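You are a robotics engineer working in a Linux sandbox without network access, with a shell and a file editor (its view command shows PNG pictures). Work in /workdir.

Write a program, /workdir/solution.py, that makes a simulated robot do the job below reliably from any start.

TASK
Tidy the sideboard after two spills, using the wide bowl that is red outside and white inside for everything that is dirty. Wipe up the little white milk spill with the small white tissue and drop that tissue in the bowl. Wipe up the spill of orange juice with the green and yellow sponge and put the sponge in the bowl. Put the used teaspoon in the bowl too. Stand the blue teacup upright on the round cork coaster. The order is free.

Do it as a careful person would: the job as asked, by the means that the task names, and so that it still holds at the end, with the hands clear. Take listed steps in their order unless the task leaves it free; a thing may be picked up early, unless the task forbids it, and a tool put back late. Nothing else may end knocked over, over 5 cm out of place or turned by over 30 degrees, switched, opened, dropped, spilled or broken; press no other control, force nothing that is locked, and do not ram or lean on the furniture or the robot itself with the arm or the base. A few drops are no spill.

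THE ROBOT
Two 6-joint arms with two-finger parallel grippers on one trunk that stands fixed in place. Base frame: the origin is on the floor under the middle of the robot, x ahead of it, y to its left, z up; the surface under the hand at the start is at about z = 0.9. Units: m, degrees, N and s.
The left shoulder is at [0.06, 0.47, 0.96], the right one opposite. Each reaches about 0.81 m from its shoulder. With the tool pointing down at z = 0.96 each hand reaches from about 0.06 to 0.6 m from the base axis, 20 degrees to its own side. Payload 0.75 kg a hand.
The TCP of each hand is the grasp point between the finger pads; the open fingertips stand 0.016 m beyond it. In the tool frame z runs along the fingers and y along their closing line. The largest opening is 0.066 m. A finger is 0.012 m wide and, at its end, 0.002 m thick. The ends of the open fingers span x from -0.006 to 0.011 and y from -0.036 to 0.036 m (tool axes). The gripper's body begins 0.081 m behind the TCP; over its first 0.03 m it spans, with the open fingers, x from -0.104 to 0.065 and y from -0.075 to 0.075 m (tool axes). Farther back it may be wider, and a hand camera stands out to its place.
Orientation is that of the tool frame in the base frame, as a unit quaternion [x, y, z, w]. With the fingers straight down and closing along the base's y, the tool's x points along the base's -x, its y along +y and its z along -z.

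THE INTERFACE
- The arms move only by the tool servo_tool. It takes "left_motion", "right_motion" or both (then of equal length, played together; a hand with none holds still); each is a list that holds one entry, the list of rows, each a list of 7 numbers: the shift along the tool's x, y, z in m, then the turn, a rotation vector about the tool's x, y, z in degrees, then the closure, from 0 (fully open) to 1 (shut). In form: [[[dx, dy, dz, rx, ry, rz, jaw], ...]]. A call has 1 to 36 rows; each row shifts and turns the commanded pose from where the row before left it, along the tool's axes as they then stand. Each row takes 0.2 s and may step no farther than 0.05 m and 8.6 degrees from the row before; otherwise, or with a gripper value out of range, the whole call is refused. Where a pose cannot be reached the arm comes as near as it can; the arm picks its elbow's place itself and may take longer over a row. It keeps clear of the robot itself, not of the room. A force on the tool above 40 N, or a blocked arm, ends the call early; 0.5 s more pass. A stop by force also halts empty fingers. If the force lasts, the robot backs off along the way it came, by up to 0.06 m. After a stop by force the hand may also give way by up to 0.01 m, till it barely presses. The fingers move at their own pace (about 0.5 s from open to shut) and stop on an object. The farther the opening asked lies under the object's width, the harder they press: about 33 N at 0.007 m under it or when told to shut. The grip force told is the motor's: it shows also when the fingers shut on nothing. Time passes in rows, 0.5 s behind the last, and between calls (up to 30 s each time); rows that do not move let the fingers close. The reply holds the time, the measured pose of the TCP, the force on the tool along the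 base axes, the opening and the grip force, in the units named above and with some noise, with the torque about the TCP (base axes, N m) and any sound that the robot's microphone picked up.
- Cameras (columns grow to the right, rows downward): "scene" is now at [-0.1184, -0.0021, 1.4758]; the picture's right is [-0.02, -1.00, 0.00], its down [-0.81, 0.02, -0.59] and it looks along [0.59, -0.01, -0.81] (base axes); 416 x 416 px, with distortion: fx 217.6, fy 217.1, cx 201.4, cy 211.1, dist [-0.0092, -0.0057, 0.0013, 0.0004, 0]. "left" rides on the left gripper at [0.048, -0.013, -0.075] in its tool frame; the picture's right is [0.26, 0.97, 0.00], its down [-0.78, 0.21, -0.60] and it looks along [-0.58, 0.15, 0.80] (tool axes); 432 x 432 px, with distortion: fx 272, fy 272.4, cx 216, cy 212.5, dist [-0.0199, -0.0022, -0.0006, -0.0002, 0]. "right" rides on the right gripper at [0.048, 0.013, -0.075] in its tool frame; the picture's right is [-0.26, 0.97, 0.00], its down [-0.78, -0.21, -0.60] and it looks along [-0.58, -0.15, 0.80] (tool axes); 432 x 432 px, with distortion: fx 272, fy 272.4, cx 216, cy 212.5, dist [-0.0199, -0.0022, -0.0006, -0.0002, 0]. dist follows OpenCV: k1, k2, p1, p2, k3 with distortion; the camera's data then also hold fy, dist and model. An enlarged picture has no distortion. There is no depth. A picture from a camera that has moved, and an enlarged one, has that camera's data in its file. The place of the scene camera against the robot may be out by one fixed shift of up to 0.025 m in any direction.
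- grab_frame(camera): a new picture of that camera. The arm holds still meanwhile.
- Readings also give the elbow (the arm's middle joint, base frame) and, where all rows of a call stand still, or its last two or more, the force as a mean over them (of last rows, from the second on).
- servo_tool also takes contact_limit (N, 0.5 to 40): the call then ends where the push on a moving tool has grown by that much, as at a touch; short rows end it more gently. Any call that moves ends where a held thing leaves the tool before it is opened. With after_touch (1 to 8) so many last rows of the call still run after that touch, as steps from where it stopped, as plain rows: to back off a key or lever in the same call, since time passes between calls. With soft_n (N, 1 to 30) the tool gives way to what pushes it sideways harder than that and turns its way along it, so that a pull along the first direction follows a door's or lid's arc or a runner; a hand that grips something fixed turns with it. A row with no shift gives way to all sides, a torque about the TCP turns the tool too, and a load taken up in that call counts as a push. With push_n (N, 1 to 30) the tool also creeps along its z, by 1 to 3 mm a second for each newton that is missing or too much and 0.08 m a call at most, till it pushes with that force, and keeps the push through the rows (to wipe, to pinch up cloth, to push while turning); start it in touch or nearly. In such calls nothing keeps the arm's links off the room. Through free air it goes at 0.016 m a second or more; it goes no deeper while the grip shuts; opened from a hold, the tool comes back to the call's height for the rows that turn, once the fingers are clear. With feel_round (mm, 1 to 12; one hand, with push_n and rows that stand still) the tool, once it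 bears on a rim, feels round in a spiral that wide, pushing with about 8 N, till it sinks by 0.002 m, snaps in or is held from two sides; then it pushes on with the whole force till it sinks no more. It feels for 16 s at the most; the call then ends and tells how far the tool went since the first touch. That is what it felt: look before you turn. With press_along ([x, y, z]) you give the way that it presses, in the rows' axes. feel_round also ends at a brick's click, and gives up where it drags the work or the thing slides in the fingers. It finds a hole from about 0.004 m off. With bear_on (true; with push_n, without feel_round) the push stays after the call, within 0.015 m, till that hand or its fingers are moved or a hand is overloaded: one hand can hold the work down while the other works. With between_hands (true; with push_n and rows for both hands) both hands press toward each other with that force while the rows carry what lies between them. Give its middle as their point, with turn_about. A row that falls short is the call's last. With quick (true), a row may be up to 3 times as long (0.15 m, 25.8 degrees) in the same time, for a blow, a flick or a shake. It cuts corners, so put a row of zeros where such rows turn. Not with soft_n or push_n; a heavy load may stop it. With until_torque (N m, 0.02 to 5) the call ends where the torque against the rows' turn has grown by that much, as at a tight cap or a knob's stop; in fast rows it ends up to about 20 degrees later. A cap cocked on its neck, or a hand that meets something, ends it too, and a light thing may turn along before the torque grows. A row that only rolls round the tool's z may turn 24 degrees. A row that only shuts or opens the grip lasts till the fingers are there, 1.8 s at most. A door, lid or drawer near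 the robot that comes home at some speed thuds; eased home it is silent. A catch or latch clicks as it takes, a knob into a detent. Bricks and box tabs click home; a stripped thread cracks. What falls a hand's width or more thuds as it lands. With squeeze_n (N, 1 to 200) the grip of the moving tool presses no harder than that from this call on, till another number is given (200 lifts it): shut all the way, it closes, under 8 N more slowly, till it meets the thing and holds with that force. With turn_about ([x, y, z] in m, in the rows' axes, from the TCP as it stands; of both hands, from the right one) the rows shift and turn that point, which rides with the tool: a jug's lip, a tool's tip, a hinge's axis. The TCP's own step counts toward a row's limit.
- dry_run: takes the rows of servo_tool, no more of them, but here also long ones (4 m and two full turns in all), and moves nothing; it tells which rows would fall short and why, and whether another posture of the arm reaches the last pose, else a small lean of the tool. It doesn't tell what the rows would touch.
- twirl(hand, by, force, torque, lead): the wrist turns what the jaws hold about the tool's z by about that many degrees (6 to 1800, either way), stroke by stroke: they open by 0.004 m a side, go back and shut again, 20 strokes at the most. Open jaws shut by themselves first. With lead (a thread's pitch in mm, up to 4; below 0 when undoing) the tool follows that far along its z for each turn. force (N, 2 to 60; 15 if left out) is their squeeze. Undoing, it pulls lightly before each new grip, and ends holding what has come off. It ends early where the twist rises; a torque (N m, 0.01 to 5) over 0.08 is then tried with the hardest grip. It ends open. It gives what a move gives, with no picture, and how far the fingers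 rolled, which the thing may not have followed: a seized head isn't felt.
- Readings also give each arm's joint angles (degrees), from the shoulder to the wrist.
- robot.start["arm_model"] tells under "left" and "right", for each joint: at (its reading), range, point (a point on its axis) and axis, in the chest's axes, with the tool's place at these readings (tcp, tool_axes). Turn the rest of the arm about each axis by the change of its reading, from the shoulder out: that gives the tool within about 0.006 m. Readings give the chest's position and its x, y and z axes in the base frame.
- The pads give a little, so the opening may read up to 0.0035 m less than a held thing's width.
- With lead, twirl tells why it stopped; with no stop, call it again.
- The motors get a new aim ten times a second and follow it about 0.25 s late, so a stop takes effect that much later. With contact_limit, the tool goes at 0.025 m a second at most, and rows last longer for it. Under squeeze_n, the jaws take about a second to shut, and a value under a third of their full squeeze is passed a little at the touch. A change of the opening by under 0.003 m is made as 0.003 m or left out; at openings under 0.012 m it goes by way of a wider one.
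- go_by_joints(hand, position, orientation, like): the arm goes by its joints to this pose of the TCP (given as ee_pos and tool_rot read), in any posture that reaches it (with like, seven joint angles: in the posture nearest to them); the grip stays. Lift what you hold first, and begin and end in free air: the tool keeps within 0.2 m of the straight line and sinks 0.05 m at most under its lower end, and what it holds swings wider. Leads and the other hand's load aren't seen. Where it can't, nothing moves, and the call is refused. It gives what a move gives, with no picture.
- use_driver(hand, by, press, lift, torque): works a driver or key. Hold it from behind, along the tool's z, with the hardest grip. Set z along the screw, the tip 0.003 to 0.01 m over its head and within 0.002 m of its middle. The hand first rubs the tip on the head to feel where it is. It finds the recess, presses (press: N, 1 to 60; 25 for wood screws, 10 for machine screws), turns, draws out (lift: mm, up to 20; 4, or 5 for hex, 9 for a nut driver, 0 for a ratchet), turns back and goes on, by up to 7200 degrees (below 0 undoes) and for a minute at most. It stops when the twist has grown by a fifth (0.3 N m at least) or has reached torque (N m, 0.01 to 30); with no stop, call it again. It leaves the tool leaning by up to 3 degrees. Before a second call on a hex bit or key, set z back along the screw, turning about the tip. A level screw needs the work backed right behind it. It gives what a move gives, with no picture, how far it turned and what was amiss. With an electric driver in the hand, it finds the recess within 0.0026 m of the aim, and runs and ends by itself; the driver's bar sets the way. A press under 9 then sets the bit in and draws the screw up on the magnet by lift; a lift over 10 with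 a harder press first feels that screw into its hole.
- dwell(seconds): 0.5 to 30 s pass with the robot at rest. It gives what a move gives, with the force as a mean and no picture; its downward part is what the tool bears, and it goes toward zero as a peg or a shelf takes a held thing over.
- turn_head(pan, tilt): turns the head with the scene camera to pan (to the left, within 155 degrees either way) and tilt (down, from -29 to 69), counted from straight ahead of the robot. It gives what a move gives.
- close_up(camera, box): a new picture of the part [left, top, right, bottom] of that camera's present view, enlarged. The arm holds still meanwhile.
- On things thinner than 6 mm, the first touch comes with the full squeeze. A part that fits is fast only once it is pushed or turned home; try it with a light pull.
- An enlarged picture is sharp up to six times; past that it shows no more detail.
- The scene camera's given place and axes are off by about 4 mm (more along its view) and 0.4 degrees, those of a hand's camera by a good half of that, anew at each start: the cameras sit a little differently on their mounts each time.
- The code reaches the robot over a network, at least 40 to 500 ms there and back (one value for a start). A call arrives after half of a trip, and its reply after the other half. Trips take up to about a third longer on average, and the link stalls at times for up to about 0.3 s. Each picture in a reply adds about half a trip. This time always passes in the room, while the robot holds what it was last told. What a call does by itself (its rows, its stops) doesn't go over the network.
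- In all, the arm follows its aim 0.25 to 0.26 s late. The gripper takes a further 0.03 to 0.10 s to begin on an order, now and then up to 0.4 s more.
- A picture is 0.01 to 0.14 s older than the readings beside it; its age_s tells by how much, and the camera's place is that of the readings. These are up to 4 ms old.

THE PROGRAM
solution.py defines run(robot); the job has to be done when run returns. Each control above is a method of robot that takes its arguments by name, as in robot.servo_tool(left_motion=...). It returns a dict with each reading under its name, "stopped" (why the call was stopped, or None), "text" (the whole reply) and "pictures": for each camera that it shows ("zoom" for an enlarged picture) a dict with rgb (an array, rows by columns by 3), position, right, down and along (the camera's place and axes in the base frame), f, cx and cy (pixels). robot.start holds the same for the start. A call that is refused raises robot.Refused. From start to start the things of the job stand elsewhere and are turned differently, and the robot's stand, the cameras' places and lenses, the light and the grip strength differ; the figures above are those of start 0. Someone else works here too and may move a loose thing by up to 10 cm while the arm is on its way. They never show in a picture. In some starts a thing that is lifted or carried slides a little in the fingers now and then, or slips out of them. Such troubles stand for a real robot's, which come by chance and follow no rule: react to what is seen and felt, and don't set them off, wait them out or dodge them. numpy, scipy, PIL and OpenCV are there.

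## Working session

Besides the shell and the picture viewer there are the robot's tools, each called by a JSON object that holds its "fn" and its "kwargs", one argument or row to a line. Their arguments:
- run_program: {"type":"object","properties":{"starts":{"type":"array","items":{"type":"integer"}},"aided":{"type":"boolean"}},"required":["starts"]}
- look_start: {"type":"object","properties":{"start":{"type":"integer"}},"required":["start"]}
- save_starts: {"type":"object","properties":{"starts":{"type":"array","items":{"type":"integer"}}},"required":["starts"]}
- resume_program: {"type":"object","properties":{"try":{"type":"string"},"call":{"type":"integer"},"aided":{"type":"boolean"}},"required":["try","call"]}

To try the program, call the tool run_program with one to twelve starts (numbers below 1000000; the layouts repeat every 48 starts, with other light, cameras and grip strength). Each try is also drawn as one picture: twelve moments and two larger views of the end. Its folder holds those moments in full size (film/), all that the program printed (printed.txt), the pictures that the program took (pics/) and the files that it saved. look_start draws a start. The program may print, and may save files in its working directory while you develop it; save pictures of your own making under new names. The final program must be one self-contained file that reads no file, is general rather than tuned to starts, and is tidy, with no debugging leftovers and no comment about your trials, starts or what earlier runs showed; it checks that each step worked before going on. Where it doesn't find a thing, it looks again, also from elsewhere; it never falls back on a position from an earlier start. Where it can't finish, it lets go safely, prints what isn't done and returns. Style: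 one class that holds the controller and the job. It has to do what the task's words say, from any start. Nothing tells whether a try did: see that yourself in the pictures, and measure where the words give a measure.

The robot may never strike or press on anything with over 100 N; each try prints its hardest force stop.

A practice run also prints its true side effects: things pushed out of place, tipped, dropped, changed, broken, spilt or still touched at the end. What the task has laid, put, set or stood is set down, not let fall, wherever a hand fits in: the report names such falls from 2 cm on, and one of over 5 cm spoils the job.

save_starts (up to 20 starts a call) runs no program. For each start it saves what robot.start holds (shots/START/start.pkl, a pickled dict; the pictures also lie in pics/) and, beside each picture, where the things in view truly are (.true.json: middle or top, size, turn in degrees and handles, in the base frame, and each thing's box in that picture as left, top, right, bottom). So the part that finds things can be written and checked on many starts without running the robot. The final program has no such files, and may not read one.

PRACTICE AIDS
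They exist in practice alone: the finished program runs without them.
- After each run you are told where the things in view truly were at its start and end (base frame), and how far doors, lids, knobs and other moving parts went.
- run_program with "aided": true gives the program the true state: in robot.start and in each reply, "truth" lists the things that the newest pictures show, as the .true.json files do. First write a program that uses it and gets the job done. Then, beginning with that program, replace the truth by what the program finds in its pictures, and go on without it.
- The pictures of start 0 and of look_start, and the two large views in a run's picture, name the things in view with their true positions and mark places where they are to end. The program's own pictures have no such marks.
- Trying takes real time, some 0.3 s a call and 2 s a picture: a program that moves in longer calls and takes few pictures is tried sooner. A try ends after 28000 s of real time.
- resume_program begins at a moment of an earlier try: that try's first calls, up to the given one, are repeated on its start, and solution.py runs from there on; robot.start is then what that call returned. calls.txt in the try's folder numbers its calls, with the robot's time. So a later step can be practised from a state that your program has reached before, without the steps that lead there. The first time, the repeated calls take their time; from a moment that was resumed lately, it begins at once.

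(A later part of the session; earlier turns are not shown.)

```bash
cd /workdir; cat src/c_vision.py src/d_things.py
```

```text
    # ------------------------------------------------------------------ pictures

    def view_of(self, picture, camera):
        """A picture without distortion and colour cast, with its camera and what the arms hide."""
        lens = np.array([[picture["f"], 0, picture["cx"]],
                         [0, picture.get("fy", picture["f"]), picture["cy"]], [0, 0, 1]])
        rgb = picture["rgb"]
        if "dist" in picture:
            rgb = cv2.undistort(rgb, lens, np.array(picture["dist"], float))
        rgb = rgb.astype(np.float32)
        smooth = cv2.GaussianBlur(rgb, (0, 0), 1.5)
        high, low = smooth.max(2), smooth.min(2)
        whites = smooth[(high > 150) & (high < 250) & (low > 0.62 * high)]
        if len(whites) > self.whites.get(camera, (2000,))[0]:
            self.whites[camera] = len(whites), np.median(whites / whites.mean(1, keepdims=True), 0)
        view = SimpleNamespace(
            camera=camera, lens=lens, rgb=rgb * np.float32(WHITE / self.whites.get(camera, (0, WHITE))[1]),
            place=np.array(picture["position"], float),
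            axes=np.array([picture["right"], picture["down"], picture["along"]], float).T)
        view.pivot, view.basis = view.place, np.eye(6)
        if camera != "scene":
            view.pivot, turn = self.reading(camera)
            view.basis = self.error_basis(camera, view.pivot, turn)
        view.hidden = self.hidden_by_arms(view)
        view.masks = self.colour_masks(view)
        return view

    def hidden_by_arms(self, view):
        hidden = np.zeros(view.rgb.shape[:2], np.uint8)
        place, axes = self.camera_pose(view)
        for side in SHOULDER:
            centres, radii = self.balls(side, self.pose(side), self.state[side + "_opening"])
            margin = 0.003 if side == view.camera else 0.015
            for centre, radius in zip(centres[0], radii + margin):
                if (centre - place) @ axes[:, 2] > 1.2 * radius:
                    sight = (centre - place) / np.linalg.norm(centre - place)
                    across = np.cross(sight, axes[:, 1])
                    across /= np.linalg.norm(across)
                    ring = self.circle([0, 0], 1.1 * radius, 0)[:, :2] @ [across, np.cross(sight, across)]
                    ring = centre + ring
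                    if ((ring - place) @ axes[:, 2]).min() > 0.003:
                        cv2.fillConvexPoly(hidden, self.project(view, ring).astype(np.int32), 1)
        return hidden > 0

    @staticmethod
    def colour_masks(view):
        smooth = cv2.GaussianBlur(view.rgb, (0, 0), 0.8)
        red, green, blue = cv2.split(smooth)
        high, low = smooth.max(2), smooth.min(2)
        return {"white": (low > 0.65 * high) & (high > 125),
                "pale": (low > 0.65 * high) & (high > 90),
                "grey": (low > 0.65 * high) & (high > 50),
                "green": (green > 1.25 * red + 3) & (green > 1.15 * blue),
                "yellow": (red > 80) & (green > 0.8 * red) & (green < 1.1 * red) & (blue < 0.6 * green),
                "orange": (red > 105) & (red > 1.15 * green) & (blue < 0.75 * red) & (blue > 0.25 * red),
                "blue": (blue > 1.5 * red + 12) & (green > 1.3 * red) & (blue > 1.25 * green),
                "near blue": cv2.dilate(np.uint8((blue > 1.12 * red + 4) & (blue > 45)), np.ones((9, 9))) > 0,
                "purple": (blue > 1.6 * green + 4) & (red > 0.95 * green),
                "brown": red > 1.35 * blue + 2,
                "board": red > 3 * blue}

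    def camera_pose(self, view, error=None):
        """Where the camera truly was: its given pose, turned about the pivot and shifted."""
        if error is None:
            error = view.basis @ self.errors[view.camera]
        turn = Rotation.from_rotvec(error[:3]).as_matrix()
        return view.pivot + turn @ (view.place - view.pivot) + error[3:], turn @ view.axes

    def project(self, view, points):
        place, axes = self.camera_pose(view)
        pixels = (np.atleast_2d(points) - place) @ axes @ view.lens.T
        return pixels[:, :2] / np.maximum(pixels[:, 2:], 1e-3)

    def ground(self, view, pixels, height, error=None):
        """Where the rays through these pixels meet the level at that height."""
        place, axes = self.camera_pose(view, error)
        rays = np.c_[pixels, np.ones(len(pixels))] @ np.linalg.inv(view.lens).T @ axes.T
        return place[:2] + rays[:, :2] * (height - place[2]) / np.minimum(rays[:, 2:], -1e-3)

    def chart(self, view, image, height):
        """The image as seen from straight above, rows along x and columns along y."""
        place, axes = self.camera_pose(view)
        cells = np.array([[0, CELL, CHART_ORIGIN[0] - place[0]],
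                          [CELL, 0, CHART_ORIGIN[1] - place[1]], [0, 0, height - place[2]]])
        warp = view.lens @ axes.T @ cells
        chart = cv2.warpPerspective(image.astype(np.float32), warp, CHART_SIZE[::-1],
                                    flags=cv2.INTER_LINEAR | cv2.WARP_INVERSE_MAP)
        rows, columns = np.ogrid[:CHART_SIZE[0], :CHART_SIZE[1]]
        chart[warp[2, 0] * columns + warp[2, 1] * rows + warp[2, 2] < 0.02] = 0
        return chart

    @staticmethod
    def sample(chart, points):
        cells = (np.asarray(points)[..., :2] - CHART_ORIGIN) / CELL
        return ndimage.map_coordinates(chart, np.moveaxis(cells, -1, 0), order=1, mode="nearest")

    @staticmethod
    def places(mask):
        return CHART_ORIGIN + CELL * np.argwhere(mask)

    @staticmethod
    def circle(centre, radius, height):
        angles = np.linspace(0, 2 * np.pi, 24, endpoint=False)
        return np.c_[centre[0] + radius * np.cos(angles), centre[1] + radius * np.sin(angles),
                     np.full(24, height)]

    def outline(self, name, grow):
        """Points round the top of a known thing, grown by that much."""
        _, top, length, width, corner = SHAPES[name]
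        x, y, yaw = self.things[name]
        ring = self.circle([0, 0], corner + grow, 0)[:, :2]
        ring += np.sign(ring) * [length - corner, width - corner]
        return ring @ [self.toward(yaw), self.toward(yaw + np.pi / 2)] + [x, y, top]

    def silhouette(self, view, name, grow):
        """The pixels that a known thing, grown by that much, covers."""
        covered = np.zeros(view.rgb.shape[:2], np.uint8)
        if name in self.things:
            ring, foot = self.outline(name, grow), {"bowl": 0.45, "cup": 0.75}.get(name, 1)
            points = np.r_[ring, (ring - ring.mean(0)) * foot + [*self.things[name][:2], TABLE]]
            place, axes = self.camera_pose(view)
            points = points[(points - place) @ axes[:, 2] > 0.02]
            if len(points):
                cv2.fillConvexPoly(covered, cv2.convexHull(self.project(view, points).astype(np.int32)), 1)
        return covered > 0

    # ------------------------------------------------------------------ things with a known outline

    @staticmethod
    def outlines(view, mask):
        """For each blob: its edge to a fraction of a pixel, points just inside, and its contour."""
        mask = cv2.morphologyEx(mask.astype(np.uint8), cv2.MORPH_OPEN, np.ones((3, 3), np.uint8))
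        for contour in cv2.findContours(mask, cv2.RETR_EXTERNAL, cv2.CHAIN_APPROX_NONE)[0]:
            if cv2.contourArea(contour) < 150:
                continue
            edge = ndimage.gaussian_filter1d(contour[:, 0].astype(float), 2.5, axis=0, mode="wrap")
            along = np.roll(edge, -1, 0) - np.roll(edge, 1, 0)
            out = np.c_[-along[:, 1], along[:, 0]] / (np.linalg.norm(along, axis=1)[:, None] + 1e-9)
            across = edge[:, None] + out[:, None] * np.arange(-4, 4.1, 0.5)[:, None]
            colours = cv2.remap(view.rgb, across.astype(np.float32), None, cv2.INTER_LINEAR,
                                borderMode=cv2.BORDER_REPLICATE)
            outer = colours[:, -2:].mean(1)
            contrast = colours[:, :2].mean(1) - outer
            inside = np.einsum("nkc,nc->nk", colours - outer[:, None], contrast)
            inside = np.clip(inside / ((contrast ** 2).sum(1)[:, None] + 1e-6), 0, 1)
            edge = edge + out * (0.5 * inside.sum(1) - 4.25)[:, None]
            columns, rows = contour[:, 0].T
            seen = ((np.minimum(rows, columns) > 4) & (rows < mask.shape[0] - 5)
                    & (columns < mask.shape[1] - 5) & (np.linalg.norm(contrast, axis=1) > 15))
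            seen &= ~(view.hidden[rows, columns] & (np.ptp(outer, axis=1) < 0.25 * outer.max(1)))
            chosen = np.flatnonzero(seen)[::1 + seen.sum() // 120]
            if len(chosen) > 15:
                yield edge[chosen], (edge - 2 * out)[chosen], contour

    @staticmethod
    def beyond(name, spots, points):
        """How far each point lies outside the thing's outline, for each spot (x, y, yaw) of it."""
        _, _, length, width, corner = SHAPES[name]
        spots = np.asarray(spots)[..., None, :]
        dx, dy = points[:, 0] - spots[..., 0], points[:, 1] - spots[..., 1]
        cos, sin = np.cos(spots[..., 2]), np.sin(spots[..., 2])
        u = np.abs(dx * cos + dy * sin) - (length - corner)
        v = np.abs(dy * cos - dx * sin) - (width - corner)
        return np.hypot(np.maximum(u, 0), np.maximum(v, 0)) + np.minimum(np.maximum(u, v), 0) - corner

    def fit_outline(self, name, edge, inner):
        """The spot where the outline fits most edge points, and which points those are."""
        _, _, length, width, _ = SHAPES[name]
        low, high = edge.min(0) - width / 2, edge.max(0) + width / 2
        yaws = np.arange(0, np.pi, 10 * DEG) if length > width else [0.0]
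        spots = np.stack(np.meshgrid(np.arange(low[0], high[0], 0.006), np.arange(low[1], high[1], 0.006),
                                     yaws), -1).reshape(-1, 3)
        gaps = self.beyond(name, spots, edge)
        facing = self.beyond(name, spots, inner) < gaps
        best = (np.maximum(1 - (gaps / 0.009) ** 2, 0) * facing).sum(1).argmax()
        fits = facing[best] & (np.abs(gaps[best]) < 0.012)

        def misfit(guess):
            return np.r_[self.beyond(name, guess[:3], edge[fits]) - guess[3], guess[3] * 0.5]

        guess = least_squares(misfit, np.r_[spots[best], 0], loss="cauchy", f_scale=0.002, max_nfev=20,
                              bounds=([-9, -9, -9, -0.005], [9, 9, 9, 0.005])).x
        return guess[:3], fits & (np.abs(self.beyond(name, guess[:3], edge) - guess[3]) < 0.004)

    def sight(self, view, name):
        """The best match of the bowl, cup, coaster or sponge in a view, or None."""
        colour, height, length, _, _ = SHAPES[name]
        mask, best = view.masks[colour], None
        if name == "coaster":
            mask = mask & ~self.silhouette(view, "bowl", -0.002)
        for pixels, inner, contour in self.outlines(view, mask):
            edge = self.ground(view, pixels, height)
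            near = (edge[:, 0] > self.front - 0.08) & (edge[:, 0] < self.back + 0.04) & (np.abs(edge[:, 1]) < 0.9)
            if near.sum() < 15 or not length < np.ptp(edge[near], axis=0).max() < 0.5:
                continue
            pixels, edge = pixels[near], edge[near]
            spot, fits = self.fit_outline(name, edge, self.ground(view, inner[near], height))
            around = np.arctan2(*(edge[fits] - spot[:2]).T) % (2 * np.pi)
            cover = len(set((around / (15 * DEG)).astype(int))) / 24
            if (best is None or cover > best.cover) and self.looks_like(view, name, spot, cover, contour, pixels[fits]):
                best = SimpleNamespace(name=name, view=view, spot=spot, pixels=pixels[fits], cover=cover)
        return best

    def looks_like(self, view, name, spot, cover, contour, pixels):
        if name == "coaster":
            blob = cv2.drawContours(np.zeros(view.hidden.shape, np.uint8), [contour], 0, 1, -1)
            core = cv2.erode(blob, np.ones((7, 7), np.uint8)) > 0
            grey = view.rgb[..., 1]
            speckle = np.abs(cv2.GaussianBlur(grey, (0, 0), 0.7) - cv2.medianBlur(grey, 5))[core]
            return cover > 0.25 and core.sum() > 30 and (cover > 0.8 or speckle.mean() > 0.012 * grey[core].mean())
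        if name == "cup":
            blue = self.places(self.chart(view, view.masks["blue"], SHAPES[name][1]) > 0.5)
            edged = ndimage.map_coordinates(view.masks["near blue"], pixels.T[::-1], order=0)
            return cover > 0.55 and edged.mean() > 0.35 and (np.linalg.norm(blue - spot[:2], axis=1) < 0.08).sum() > 8
        return cover > (0.3 if name == "bowl" else 0.55)

    # ------------------------------------------------------------------ calibration

    def calibrate(self):
        """Fits the errors of the head camera and the arms so that all these outlines agree.

        Each sighting has a mark: those with the same mark show the same thing at the same spot.
        """
        sightings = self.sightings
        views = list({id(s.view): s.view for s in sightings}.values())
        marks = {s.mark: s.spot for s in sightings[::-1]}
        spread = {"scene": np.repeat([0.5 * DEG, 0.012], 3), "left": ARM_SPREAD, "right": ARM_SPREAD}
        start = dict(self.errors, **{str(id(v)): np.zeros(6) for v in views if v.camera != "scene"}, **marks)
        spread.update({key: VIEW_SPREAD for key in start if key.isdigit()})
        for key in product(self.errors, SHAPES):
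            start[key], spread[key] = np.zeros(1), np.full(1, OUTLINE_SPREAD)
        ends = np.cumsum([len(v) for v in start.values()])
        slot = {key: np.arange(end - len(start[key]), end) for key, end in zip(start, ends)}
        values = np.concatenate(list(start.values()))
        prior = np.concatenate([spread.get(key, np.full(3, np.inf)) for key in start]) ** -2.0
        for scale in (0.01, 0.005, 0.002, 0.001, 0.001, 0.001):
            matrix, gradient = np.diag(prior + 1.0), prior * values
            for s in sightings:
                chain = np.zeros((10, len(values)))
                chain[:6, slot[s.view.camera]] = s.view.basis
                if s.view.camera != "scene":
                    chain[:6, slot[str(id(s.view))]] = np.eye(6)
                chain[6:, np.r_[slot[s.mark], slot[s.view.camera, s.name]]] = np.eye(4)
                height = SHAPES[s.name][1]
                gaps = np.array([self.beyond(s.name, v[6:9], self.ground(s.view, s.pixels, height, v[:6])) - v[9]
                                 for v in chain @ values + np.r_[np.zeros((1, 10)), 1e-5 * np.eye(10)]])
                slopes = ((gaps[1:] - gaps[0]) / 1e-5).T @ chain
                weights = 10 * s.cover / len(s.pixels) / (scale ** 2 + gaps[0] ** 2)
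                matrix += slopes.T @ (weights[:, None] * slopes)
                gradient += slopes.T @ (weights * gaps[0])
            values = values - np.linalg.solve(matrix, gradient)
        self.errors = {camera: values[slot[camera]] for camera in self.errors}
        for s in sightings:
            s.spot = values[slot[s.mark]]

    # ------------------------------------------------------------------ the sideboard and the other things

    def map_room(self, view):
        """Finds the sideboard's edges and charts the distance to all that stands tall on it."""
        xs, ys = (CHART_ORIGIN[k] + CELL * np.arange(CHART_SIZE[k]) for k in (0, 1))
        middle = np.abs(ys) < 0.35
        seen = self.chart(view, ~view.hidden, TABLE)[:, middle].sum(1)
        brown = self.chart(view, view.masks["brown"] & ~view.hidden, TABLE)[:, middle].sum(1)
        self.front = xs[np.argmin(np.cumsum(brown - 0.5 * seen))]
        self.back = self.front + TABLE_DEPTH
        cloth = ndimage.binary_opening(self.chart(view, view.masks["purple"], TABLE + 0.03) > 0.5, iterations=4)
        tall = cloth & (xs > self.front + 0.1)[:, None] | (xs > self.back)[:, None]
        self.tall = CELL * (ndimage.distance_transform_edt(~tall) - ndimage.distance_transform_edt(tall))
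        self.jugs = self.find_jugs(view)

    def find_jugs(self, view):
        """Steel jugs show as grey bands before the brown backboard, and end where they stand."""
        eye = self.camera_pose(view)[0][:2]
        angles = np.arange(-60, 60, 0.25) * DEG
        rays = np.c_[np.cos(angles), np.sin(angles)]
        board = eye + ((self.back - eye[0]) / rays[:, 0] * np.linspace(1.04, 1.2, 9)[:, None])[..., None] * rays
        steel = ~(view.masks["board"] | view.masks["purple"] | view.hidden) & (view.rgb.max(2) > 8)
        columns, rows = self.project(view, np.c_[board.reshape(-1, 2), np.full(board.size // 2, TABLE)]).T
        band = ndimage.map_coordinates(steel, [rows, columns], order=0).reshape(9, -1).mean(0) > 0.5
        shine = self.chart(view, view.rgb[..., 2], TABLE)
        jugs = []
        for (run,) in ndimage.find_objects(ndimage.label(ndimage.binary_closing(band, iterations=4))[0]):
            bearing = angles[run].mean()
            if np.ptp(angles[run]) > 3.5 * DEG:
                ranges = np.arange(self.front + 0.1 - eye[0], self.back - eye[0], 0.003) / np.cos(bearing)
                fan = rays[np.abs(angles - bearing) < 2 * DEG]
                profile = np.log(self.sample(shine, eye + ranges[:, None, None] * fan).mean(1) + 8)
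                foot = ranges[ndimage.gaussian_filter1d(profile, 3, order=1).argmax()]
                jugs.append(eye + (foot + JUG_RADIUS) * self.toward(bearing)[:2])
        return jugs

    def open_table(self, view):
        """The chart of where the view shows the sideboard's top, or something flat on it."""
        covered = view.hidden | view.masks["blue"] | view.masks["purple"]
        for name in SHAPES:
            covered = covered | self.silhouette(view, name, 0.008 if name in ("bowl", "cup") else 0.005)
        inside = ndimage.binary_erosion(ndimage.binary_fill_holes(view.rgb.max(2) > 0), iterations=3)
        shown = self.chart(view, ~covered & inside, TABLE) > 0.99
        shown[:int((self.front + 0.03 - CHART_ORIGIN[0]) / CELL)] = False
        shown &= (self.tall > 0.01) & (np.abs(CHART_ORIGIN[1] + CELL * np.arange(CHART_SIZE[1])) < 0.7)
        eye = self.camera_pose(view)[0][:2]
        for jug in self.jugs:
            ends = (np.array([jug, jug + 2 * (jug - eye)]) - CHART_ORIGIN)[:, ::-1] / CELL
            shown &= cv2.line(np.ones(CHART_SIZE, np.uint8), *ends.astype(int), 0, int(0.19 / CELL)) > 0
        return shown

    def patches(self, view, colour, shown):
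        """Flat patches of a colour, the largest first, with how crisp their edges are."""
        mask = ndimage.binary_opening((self.chart(view, view.masks[colour], TABLE) > 0.5) & shown, iterations=2)
        rgb = self.chart(view, view.rgb, TABLE)
        light = rgb.mean(2)
        labels = ndimage.label(mask)[0]
        found = []
        for label in np.flatnonzero(np.bincount(labels.ravel()) * CELL ** 2 > 2e-4)[1:]:
            blob = np.uint8(labels == label)
            depth = cv2.distanceTransform(blob, cv2.DIST_L2, 5) * CELL
            around = cv2.distanceTransform(1 - blob, cv2.DIST_L2, 5) * CELL
            rim = (around > 0.002) & (around < 0.006)
            if (rim & shown).any():
                found.append(SimpleNamespace(
                    points=self.places(blob), distance=around, area=blob.sum() * CELL ** 2, radius=depth.max(),
                    middle=self.places(depth > 0.7 * depth.max()).mean(0), whole=shown[rim].mean(),
                    colour=np.median(rgb[blob > 0], 0), glare=ndimage.binary_dilation(mask & (around > 0.01), iterations=4),
                    crisp=1 - np.median(light[rim & shown]) / np.median(light[blob > 0]),
                    mottle=light[depth > 0.45 * depth.max()].std() / light[blob > 0].mean()))
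        return sorted(found, key=lambda patch: -patch.area)

    def find_spoon(self, view, shown, match):
        """The spoon is a glinting oval with a thin, long handle that slopes down from its neck."""
        rgb = cv2.GaussianBlur(self.chart(view, view.rgb, TABLE + 0.008), (0, 0), 0.7)
        shown = ndimage.binary_erosion(shown, iterations=2)
        rgb = rgb[tuple(ndimage.distance_transform_edt(~shown, return_distances=False, return_indices=True))]
        ground, beside = (np.float32(cv2.medianBlur(np.uint8(np.clip(rgb, 0, 255)), size)) for size in (31, 15))
        glint = np.maximum(rgb - ground, 0)[..., 2] + 0.7 * np.maximum(ground - rgb, 0)[..., 0]
        glint = np.minimum(glint / (0.35 * ground.mean(2) + 12), 1) * shown
        ovals = cv2.GaussianBlur(glint, (0, 0), 6) - 1.3 * cv2.GaussianBlur(glint, (0, 0), 20)
        streaks = np.minimum(2 * np.abs(np.log((rgb + 10) / (beside + 10))).max(2), 1) * shown
        streaks = cv2.GaussianBlur(streaks, (0, 0), 1)
        peaks = (ovals == cv2.dilate(ovals, np.ones((15, 15)))) & (ovals > 0.05)
        heads = self.places(peaks)[np.argsort(-ovals[peaks])][:12]
        heads = (heads[:, None] + np.array(list(product(np.arange(-3, 4) * 0.003, repeat=2)))).reshape(-1, 2)
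        angles = np.arange(0, 2 * np.pi, 2 * DEG)
        along = self.toward(angles)[:, :2]
        eye = self.camera_pose(view)[0]
        slant = ((heads - eye[:2]) / (eye[2] - TABLE))[:, None, None] * np.linspace(0.004, -0.006, 20)[:, None]
        line = heads[:, None, None] + along[:, None] * np.linspace(0.03, 0.11, 20)[:, None] + slant
        aside = (along[:, ::-1] * [-0.012, 0.012])[:, None]
        flanks = np.maximum(self.sample(streaks, line + aside), self.sample(streaks, line - aside))
        ridge = np.minimum(self.sample(streaks, line) - flanks, 0.5).mean(2)
        scores = np.sqrt(np.maximum(ridge, 0) * np.maximum(self.sample(ovals, heads), 0)[:, None])
        if scores.max(initial=0) < match:
            return None
        head, angle = np.unravel_index(scores.argmax(), scores.shape)
        return SimpleNamespace(middle=heads[head] + 0.048 * along[angle], yaw=angles[angle] - np.pi)

    def spoon_edges(self, view, spots):
        """For each spot of the spoon, how well edges in a close view follow its outline, and how much of it shows."""
        ways, angles = np.linspace(*SPOON_HANDLE[[0, -1], 0], 15), np.linspace(-150, 150, 20) * DEG
        widths, heights = (np.interp(ways, SPOON_HANDLE[:, 0], SPOON_HANDLE[:, k]) for k in (1, 2))
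        outline = np.r_[ways + 1j * widths, ways - 1j * widths, 0.0475 + 0.0225 * np.cos(angles) + 0.0143j * np.sin(angles)]
        outward = np.r_[np.repeat([1j, -1j], 15), np.exp(1j * np.arctan2(0.0225 * np.sin(angles), 0.0143 * np.cos(angles)))]
        heights = np.tile(TABLE + np.r_[heights, heights, np.full(20, 0.01)], len(spots))
        light = cv2.GaussianBlur(np.log(view.rgb + 15), (0, 0), 0.8)
        slopes = cv2.Sobel(light, -1, 1, 0) + 1j * cv2.Sobel(light, -1, 0, 1)
        clear = ndimage.binary_erosion(view.rgb.max(2) > 0, iterations=3) & ~view.hidden
        grain = clear * (slopes ** 2).sum(2) / ((np.abs(slopes) ** 2).sum(2) + 0.06)

        def pixels(offset):
            points = (spots[:, :1] + 1j * spots[:, 1:2] + np.exp(1j * spots[:, 2:]) * (outline + offset)).ravel()
            return self.project(view, np.c_[points.real, points.imag, heights]).T[::-1].reshape(2, len(spots), -1)

        on, beside, ahead = pixels(0), pixels(0.007 * outward), pixels(0.001j * outward)
        across = -np.exp(-2j * np.arctan2(*(ahead - on)))
        edge, clutter = ((ndimage.map_coordinates(grain, at, order=1) * across).real for at in (on, beside))
        shown = ndimage.map_coordinates(clear, on, order=0)
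        edge = (edge - np.maximum(clutter, 0)) * shown
        handle, head = (edge[:, part].sum(1) / (shown[:, part].sum(1) + 1) for part in (np.s_[:30], np.s_[30:]))
        return np.minimum(handle, head), np.minimum(shown[:, :30].mean(1), shown[:, 30:].mean(1))

    def find_handle(self, view):
        """The direction of the cup's handle, if blue shows beside its body; else None."""
        centre = self.things["cup"][:2]
        blue = view.masks["blue"] & ~self.silhouette(view, "cup", 0.008)
        offsets = self.places(self.chart(view, blue, TABLE + 0.047) > 0.5) - centre
        offsets = offsets[np.linalg.norm(offsets, axis=1) < 0.085]
        return np.arctan2(*offsets.mean(0)[::-1]) if len(offsets) > 8 else None
```

```bash
cd /workdir; cat src/e_look.py
```

```text
    # ------------------------------------------------------------------ looking

    def aim_head(self, pan):
        self.call("turn_head", pan=float(pan), tilt=45)
        self.call("dwell", seconds=1)
        self.wide = self.view_of(self.call("grab_frame", camera="scene")["pictures"]["scene"], "scene")
        self.map_room(self.wide)

    def scene_view(self):
        """Three enlarged pictures of the head camera, joined to one strip across the sideboard."""
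        step = self.wide.rgb.shape[1] // 3
        top = int(self.project(self.wide, [self.front + 0.25, 0, TABLE + 0.02])[0, 1] - step / 2)
        boxes = [[left, top, left + step + 2, top + step + 2] for left in (0, 2 * step, step)]
        tiles = [self.call("close_up", camera="scene", box=box)["pictures"]["zoom"] for box in boxes]
        height, width = tiles[-1]["rgb"].shape[:2]
        strip = dict(tiles[-1], cx=tiles[-1]["cx"] + width, rgb=np.zeros((height, 3 * width, 3), np.uint8))
        for tile in tiles:
            scale = strip["f"] / tile["f"]
            warp = np.float32([[scale, 0, strip["cx"] - scale * tile["cx"]],
                               [0, scale, strip["cy"] - scale * tile["cy"]]])
            cv2.warpAffine(tile["rgb"], warp, (3 * width, height), strip["rgb"], borderMode=cv2.BORDER_TRANSPARENT)
        return self.view_of(strip, "scene")

    def hand_view(self, side):
        self.call("dwell", seconds=0.5)
        return self.view_of(self.call("grab_frame", camera=side)["pictures"][side], side)

    def survey(self):
        """Looks with the head camera and notes where the things with a known outline are."""
        self.scene = self.scene_view()
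        self.note_shapes(self.scene)

    def overview(self):
        """Takes the empty hands out of the way and notes where everything is."""
        for side in SHOULDER:
            if not self.load[side]:
                self.rest(side)
        self.survey()
        self.note_flat(self.scene)

    def note_shapes(self, view, names=tuple(SHAPES)):
        """Notes which of these things a view shows, and keeps the outlines that help to calibrate."""
        for name in names:
            self.seen.discard(name)
            sighting = not any(load and load.name == name for load in self.load.values()) and self.sight(view, name)
            if not sighting:
                continue
            self.seen.add(name)
            if name == "cup" and self.on_coaster(sighting.spot):
                eye = self.camera_pose(view)[0]
                sighting.spot[:2] += (eye[:2] - sighting.spot[:2]) * BULK["coaster"][1] / (eye[2] - SHAPES[name][1])
            moved = self.apart(sighting.spot, self.things.get(name, NOWHERE))
            if sighting.cover < 0.6 and moved < (0.03 if name == "coaster" else 0.01):
                continue
            self.things[name] = sighting.spot
            if name == "cup" and (moved > 0.015 or len(self.handles) != 1):
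                self.note_handle(view)
            if view.camera == "scene" and name not in self.handled and (moved > 0.003 or name not in self.marks):
                sighting.mark = self.marks[name] = "%s %d" % (name, len(self.sightings))
                self.sightings.append(sighting)

    def on_coaster(self, place, within=0.045):
        return self.apart(place, self.things.get("coaster", NOWHERE)) < within

    def note_handle(self, view):
        """Where the handle doesn't show, it is before or behind the cup."""
        handle = self.find_handle(view)
        behind = np.arctan2(*(self.things["cup"][:2] - self.camera_pose(view)[0][:2])[::-1])
        self.handles = [behind, behind + np.pi] if handle is None else [handle]

    def flat_things(self, view):
        """The tissue, the spills and the spoon, as far as the view shows them on the sideboard."""
        shown = self.open_table(view)
        bright = self.patches(view, "white", shown)
        whites = [patch for patch in bright if patch.crisp > 0.55]
        glare = [patch for patch in bright if patch.radius > 0.009 and view.camera != "scene"]
        tissue = next((p for p in whites if p.radius > 0.012 and p.area > 0.001 and p.mottle > 0.02), None)
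        found = {"tissue": tissue}
        for name, patches in (("milk", whites), ("juice", self.patches(view, "orange", shown))):
            found[name] = next((p for p in patches if p is not tissue and p.radius > 0.009
                                and p.mottle < 0.045 and p.whole > 0.5), None)
        for patch in filter(None, [*found.values(), *glare]):
            shown &= patch.distance > 0.004
        unsought = view.camera != "scene" or "spoon" in self.binned
        return dict(found, spoon=self.find_spoon(view, shown, SPOON_SURE if unsought else SPOON_LIKELY))

    def note_flat(self, view, names=("tissue", "spoon", "milk", "juice")):
        found = self.flat_things(view)
        for name in names:
            thing = found[name]
            self.seen.discard(name)
            if thing and name in BULK:
                self.things[name] = np.r_[thing.middle, thing.yaw if name == "spoon" else 0]
                self.seen.add(name)
            elif thing and (name not in self.spills or thing.area > self.spills[name].area):
                self.spills[name] = thing

    def in_place(self, name, view):
        """Whether a view agrees that the thing is where it was noted, as far as it shows that place."""
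        return self.agreement(name, view) > 0.7

    def agreement(self, name, view):
        spot = self.things[name]
        if name == "spoon":
            near = np.array(list(product(np.arange(-6, 7), repeat=3))) * [0.002, 0.002, 1.3 * DEG]
            edges, shown = self.spoon_edges(view, spot + near)
            self.dbg = 100 * shown.mean()
            return 2.25 * edges.max() if shown.mean() > 0.4 else 1.0
        points = self.outline(name, -0.011) if name in SHAPES else self.circle(spot, 0.025, TABLE)
        pixels = self.project(view, points).T[::-1]
        shown = ndimage.map_coordinates(~view.hidden & (view.rgb.max(2) > 0), pixels, order=0)
        signs = ndimage.map_coordinates(view.masks["green" if name == "sponge" else "grey"], pixels, order=0)
        self.dbg = shown.sum()
        return signs[shown].mean() if shown.sum() >= 8 else 1.0

    def compare(self, side):
        """Adds what a hand camera shows of the things just surveyed to the calibration."""
        view = self.hand_view(side)
        for name in sorted(self.seen & set(self.marks) - self.handled):
            sighting = self.sight(view, name)
            if sighting and self.apart(sighting.spot, self.things[name]) < 0.06:
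                sighting.mark = self.marks[name]
                self.sightings.append(sighting)
        self.calibrate()
        self.note_shapes(self.scene)
        return view

    def look_at(self, side, place, heading, distance):
        """Goes to the easiest pose near that heading from which the hand camera sees the place, if any."""
        target = np.r_[place[:2], TABLE + 0.03]
        angles = self.leaning_out(side, target, heading + np.arange(-30, 31, 15) * DEG, np.arange(0, 46, 9) * DEG)
        poses = np.concatenate([self.placing([0.048 - 0.5 * far, 0, 0.86 * far - 0.075], target, angles)
                                for far in (distance, distance - 0.04)])
        cost = (self.strain(side, poses, SPAN, margin=0.05) + 10 * np.abs(poses[:, 3] - heading)
                + 400 * np.maximum(TABLE + 0.16 - poses[:, 2], 0))
        if cost.min() < TOO_TIGHT:
            self.use(side, SPAN)
            self.travel(side, poses[cost.argmin()])
        return cost.min() < TOO_TIGHT

    def prepare(self):
        """Clears the view, finds the things and calibrates both arms."""
        for side in SHOULDER:
            self.jaw[side] = 0.0
            now = self.pose(side)
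            inward = np.r_[SHOULDER[side][:2] + 0.22 * self.toward(self.bearing(side, now))[:2], 1.17, now[3:]]
            with suppress(RuntimeError):
                self.sweep(side, self.path(side, [now, inward, REST[side]], 12), 0.04)
        for pan in (0, 20, -20):
            self.aim_head(pan)
            bowl = self.sight(self.scene_view(), "bowl")
            if bowl:
                self.aim_head(np.arctan2(bowl.spot[1], 0.6) / DEG)
                break
        self.overview()
        for side in SHOULDER:
            self.align(side)
        self.map_room(self.wide)
        self.spills.clear()

    def align(self, side):
        """Shows the hand camera the nearest known things from several sides."""
        names = sorted(self.marks, key=lambda name: self.apart(self.things[name], SHOULDER[side]))
        for name, swing, distance in zip(names[:2] * 2, (0, 25, -45, -25), (0.3, 0.38, 0.36, 0.3)):
            heading = self.bearing(side, self.things[name]) - swing * DEG * np.sign(SHOULDER[side][1])
            if self.look_at(side, self.things[name], heading, distance):
                self.survey()
                self.compare(side)

    def locate(self, *names):
        """Looks with the hand cameras for those things or spills that the head camera doesn't show."""
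        places = [(self.back - 0.13, y) for y in (0.0, 0.15, -0.15, 0.3, -0.3)]
        places += [(self.front + 0.12, y) for y in (0.3, -0.3)]
        for name, place in product(names, [*places, None]):
            if name in (self.things if name in ("bowl", "coaster") else self.seen | set(self.spills)):
                continue
            if place is None:
                raise RuntimeError("the %s was not found" % name)
            side = "left" if place[1] >= 0 else "right"
            if self.look_at(side, place, self.bearing(side, place), 0.34):
                (self.note_shapes if name in SHAPES else self.note_flat)(self.hand_view(side), [name])

    def use(self, side, opening):
        """Gets the other arm out of the way, and has these jaws open so wide with their next move."""
        self.rest("right" if side == "left" else "left")
        self.jaw[side] = 1 - opening / SPAN
```

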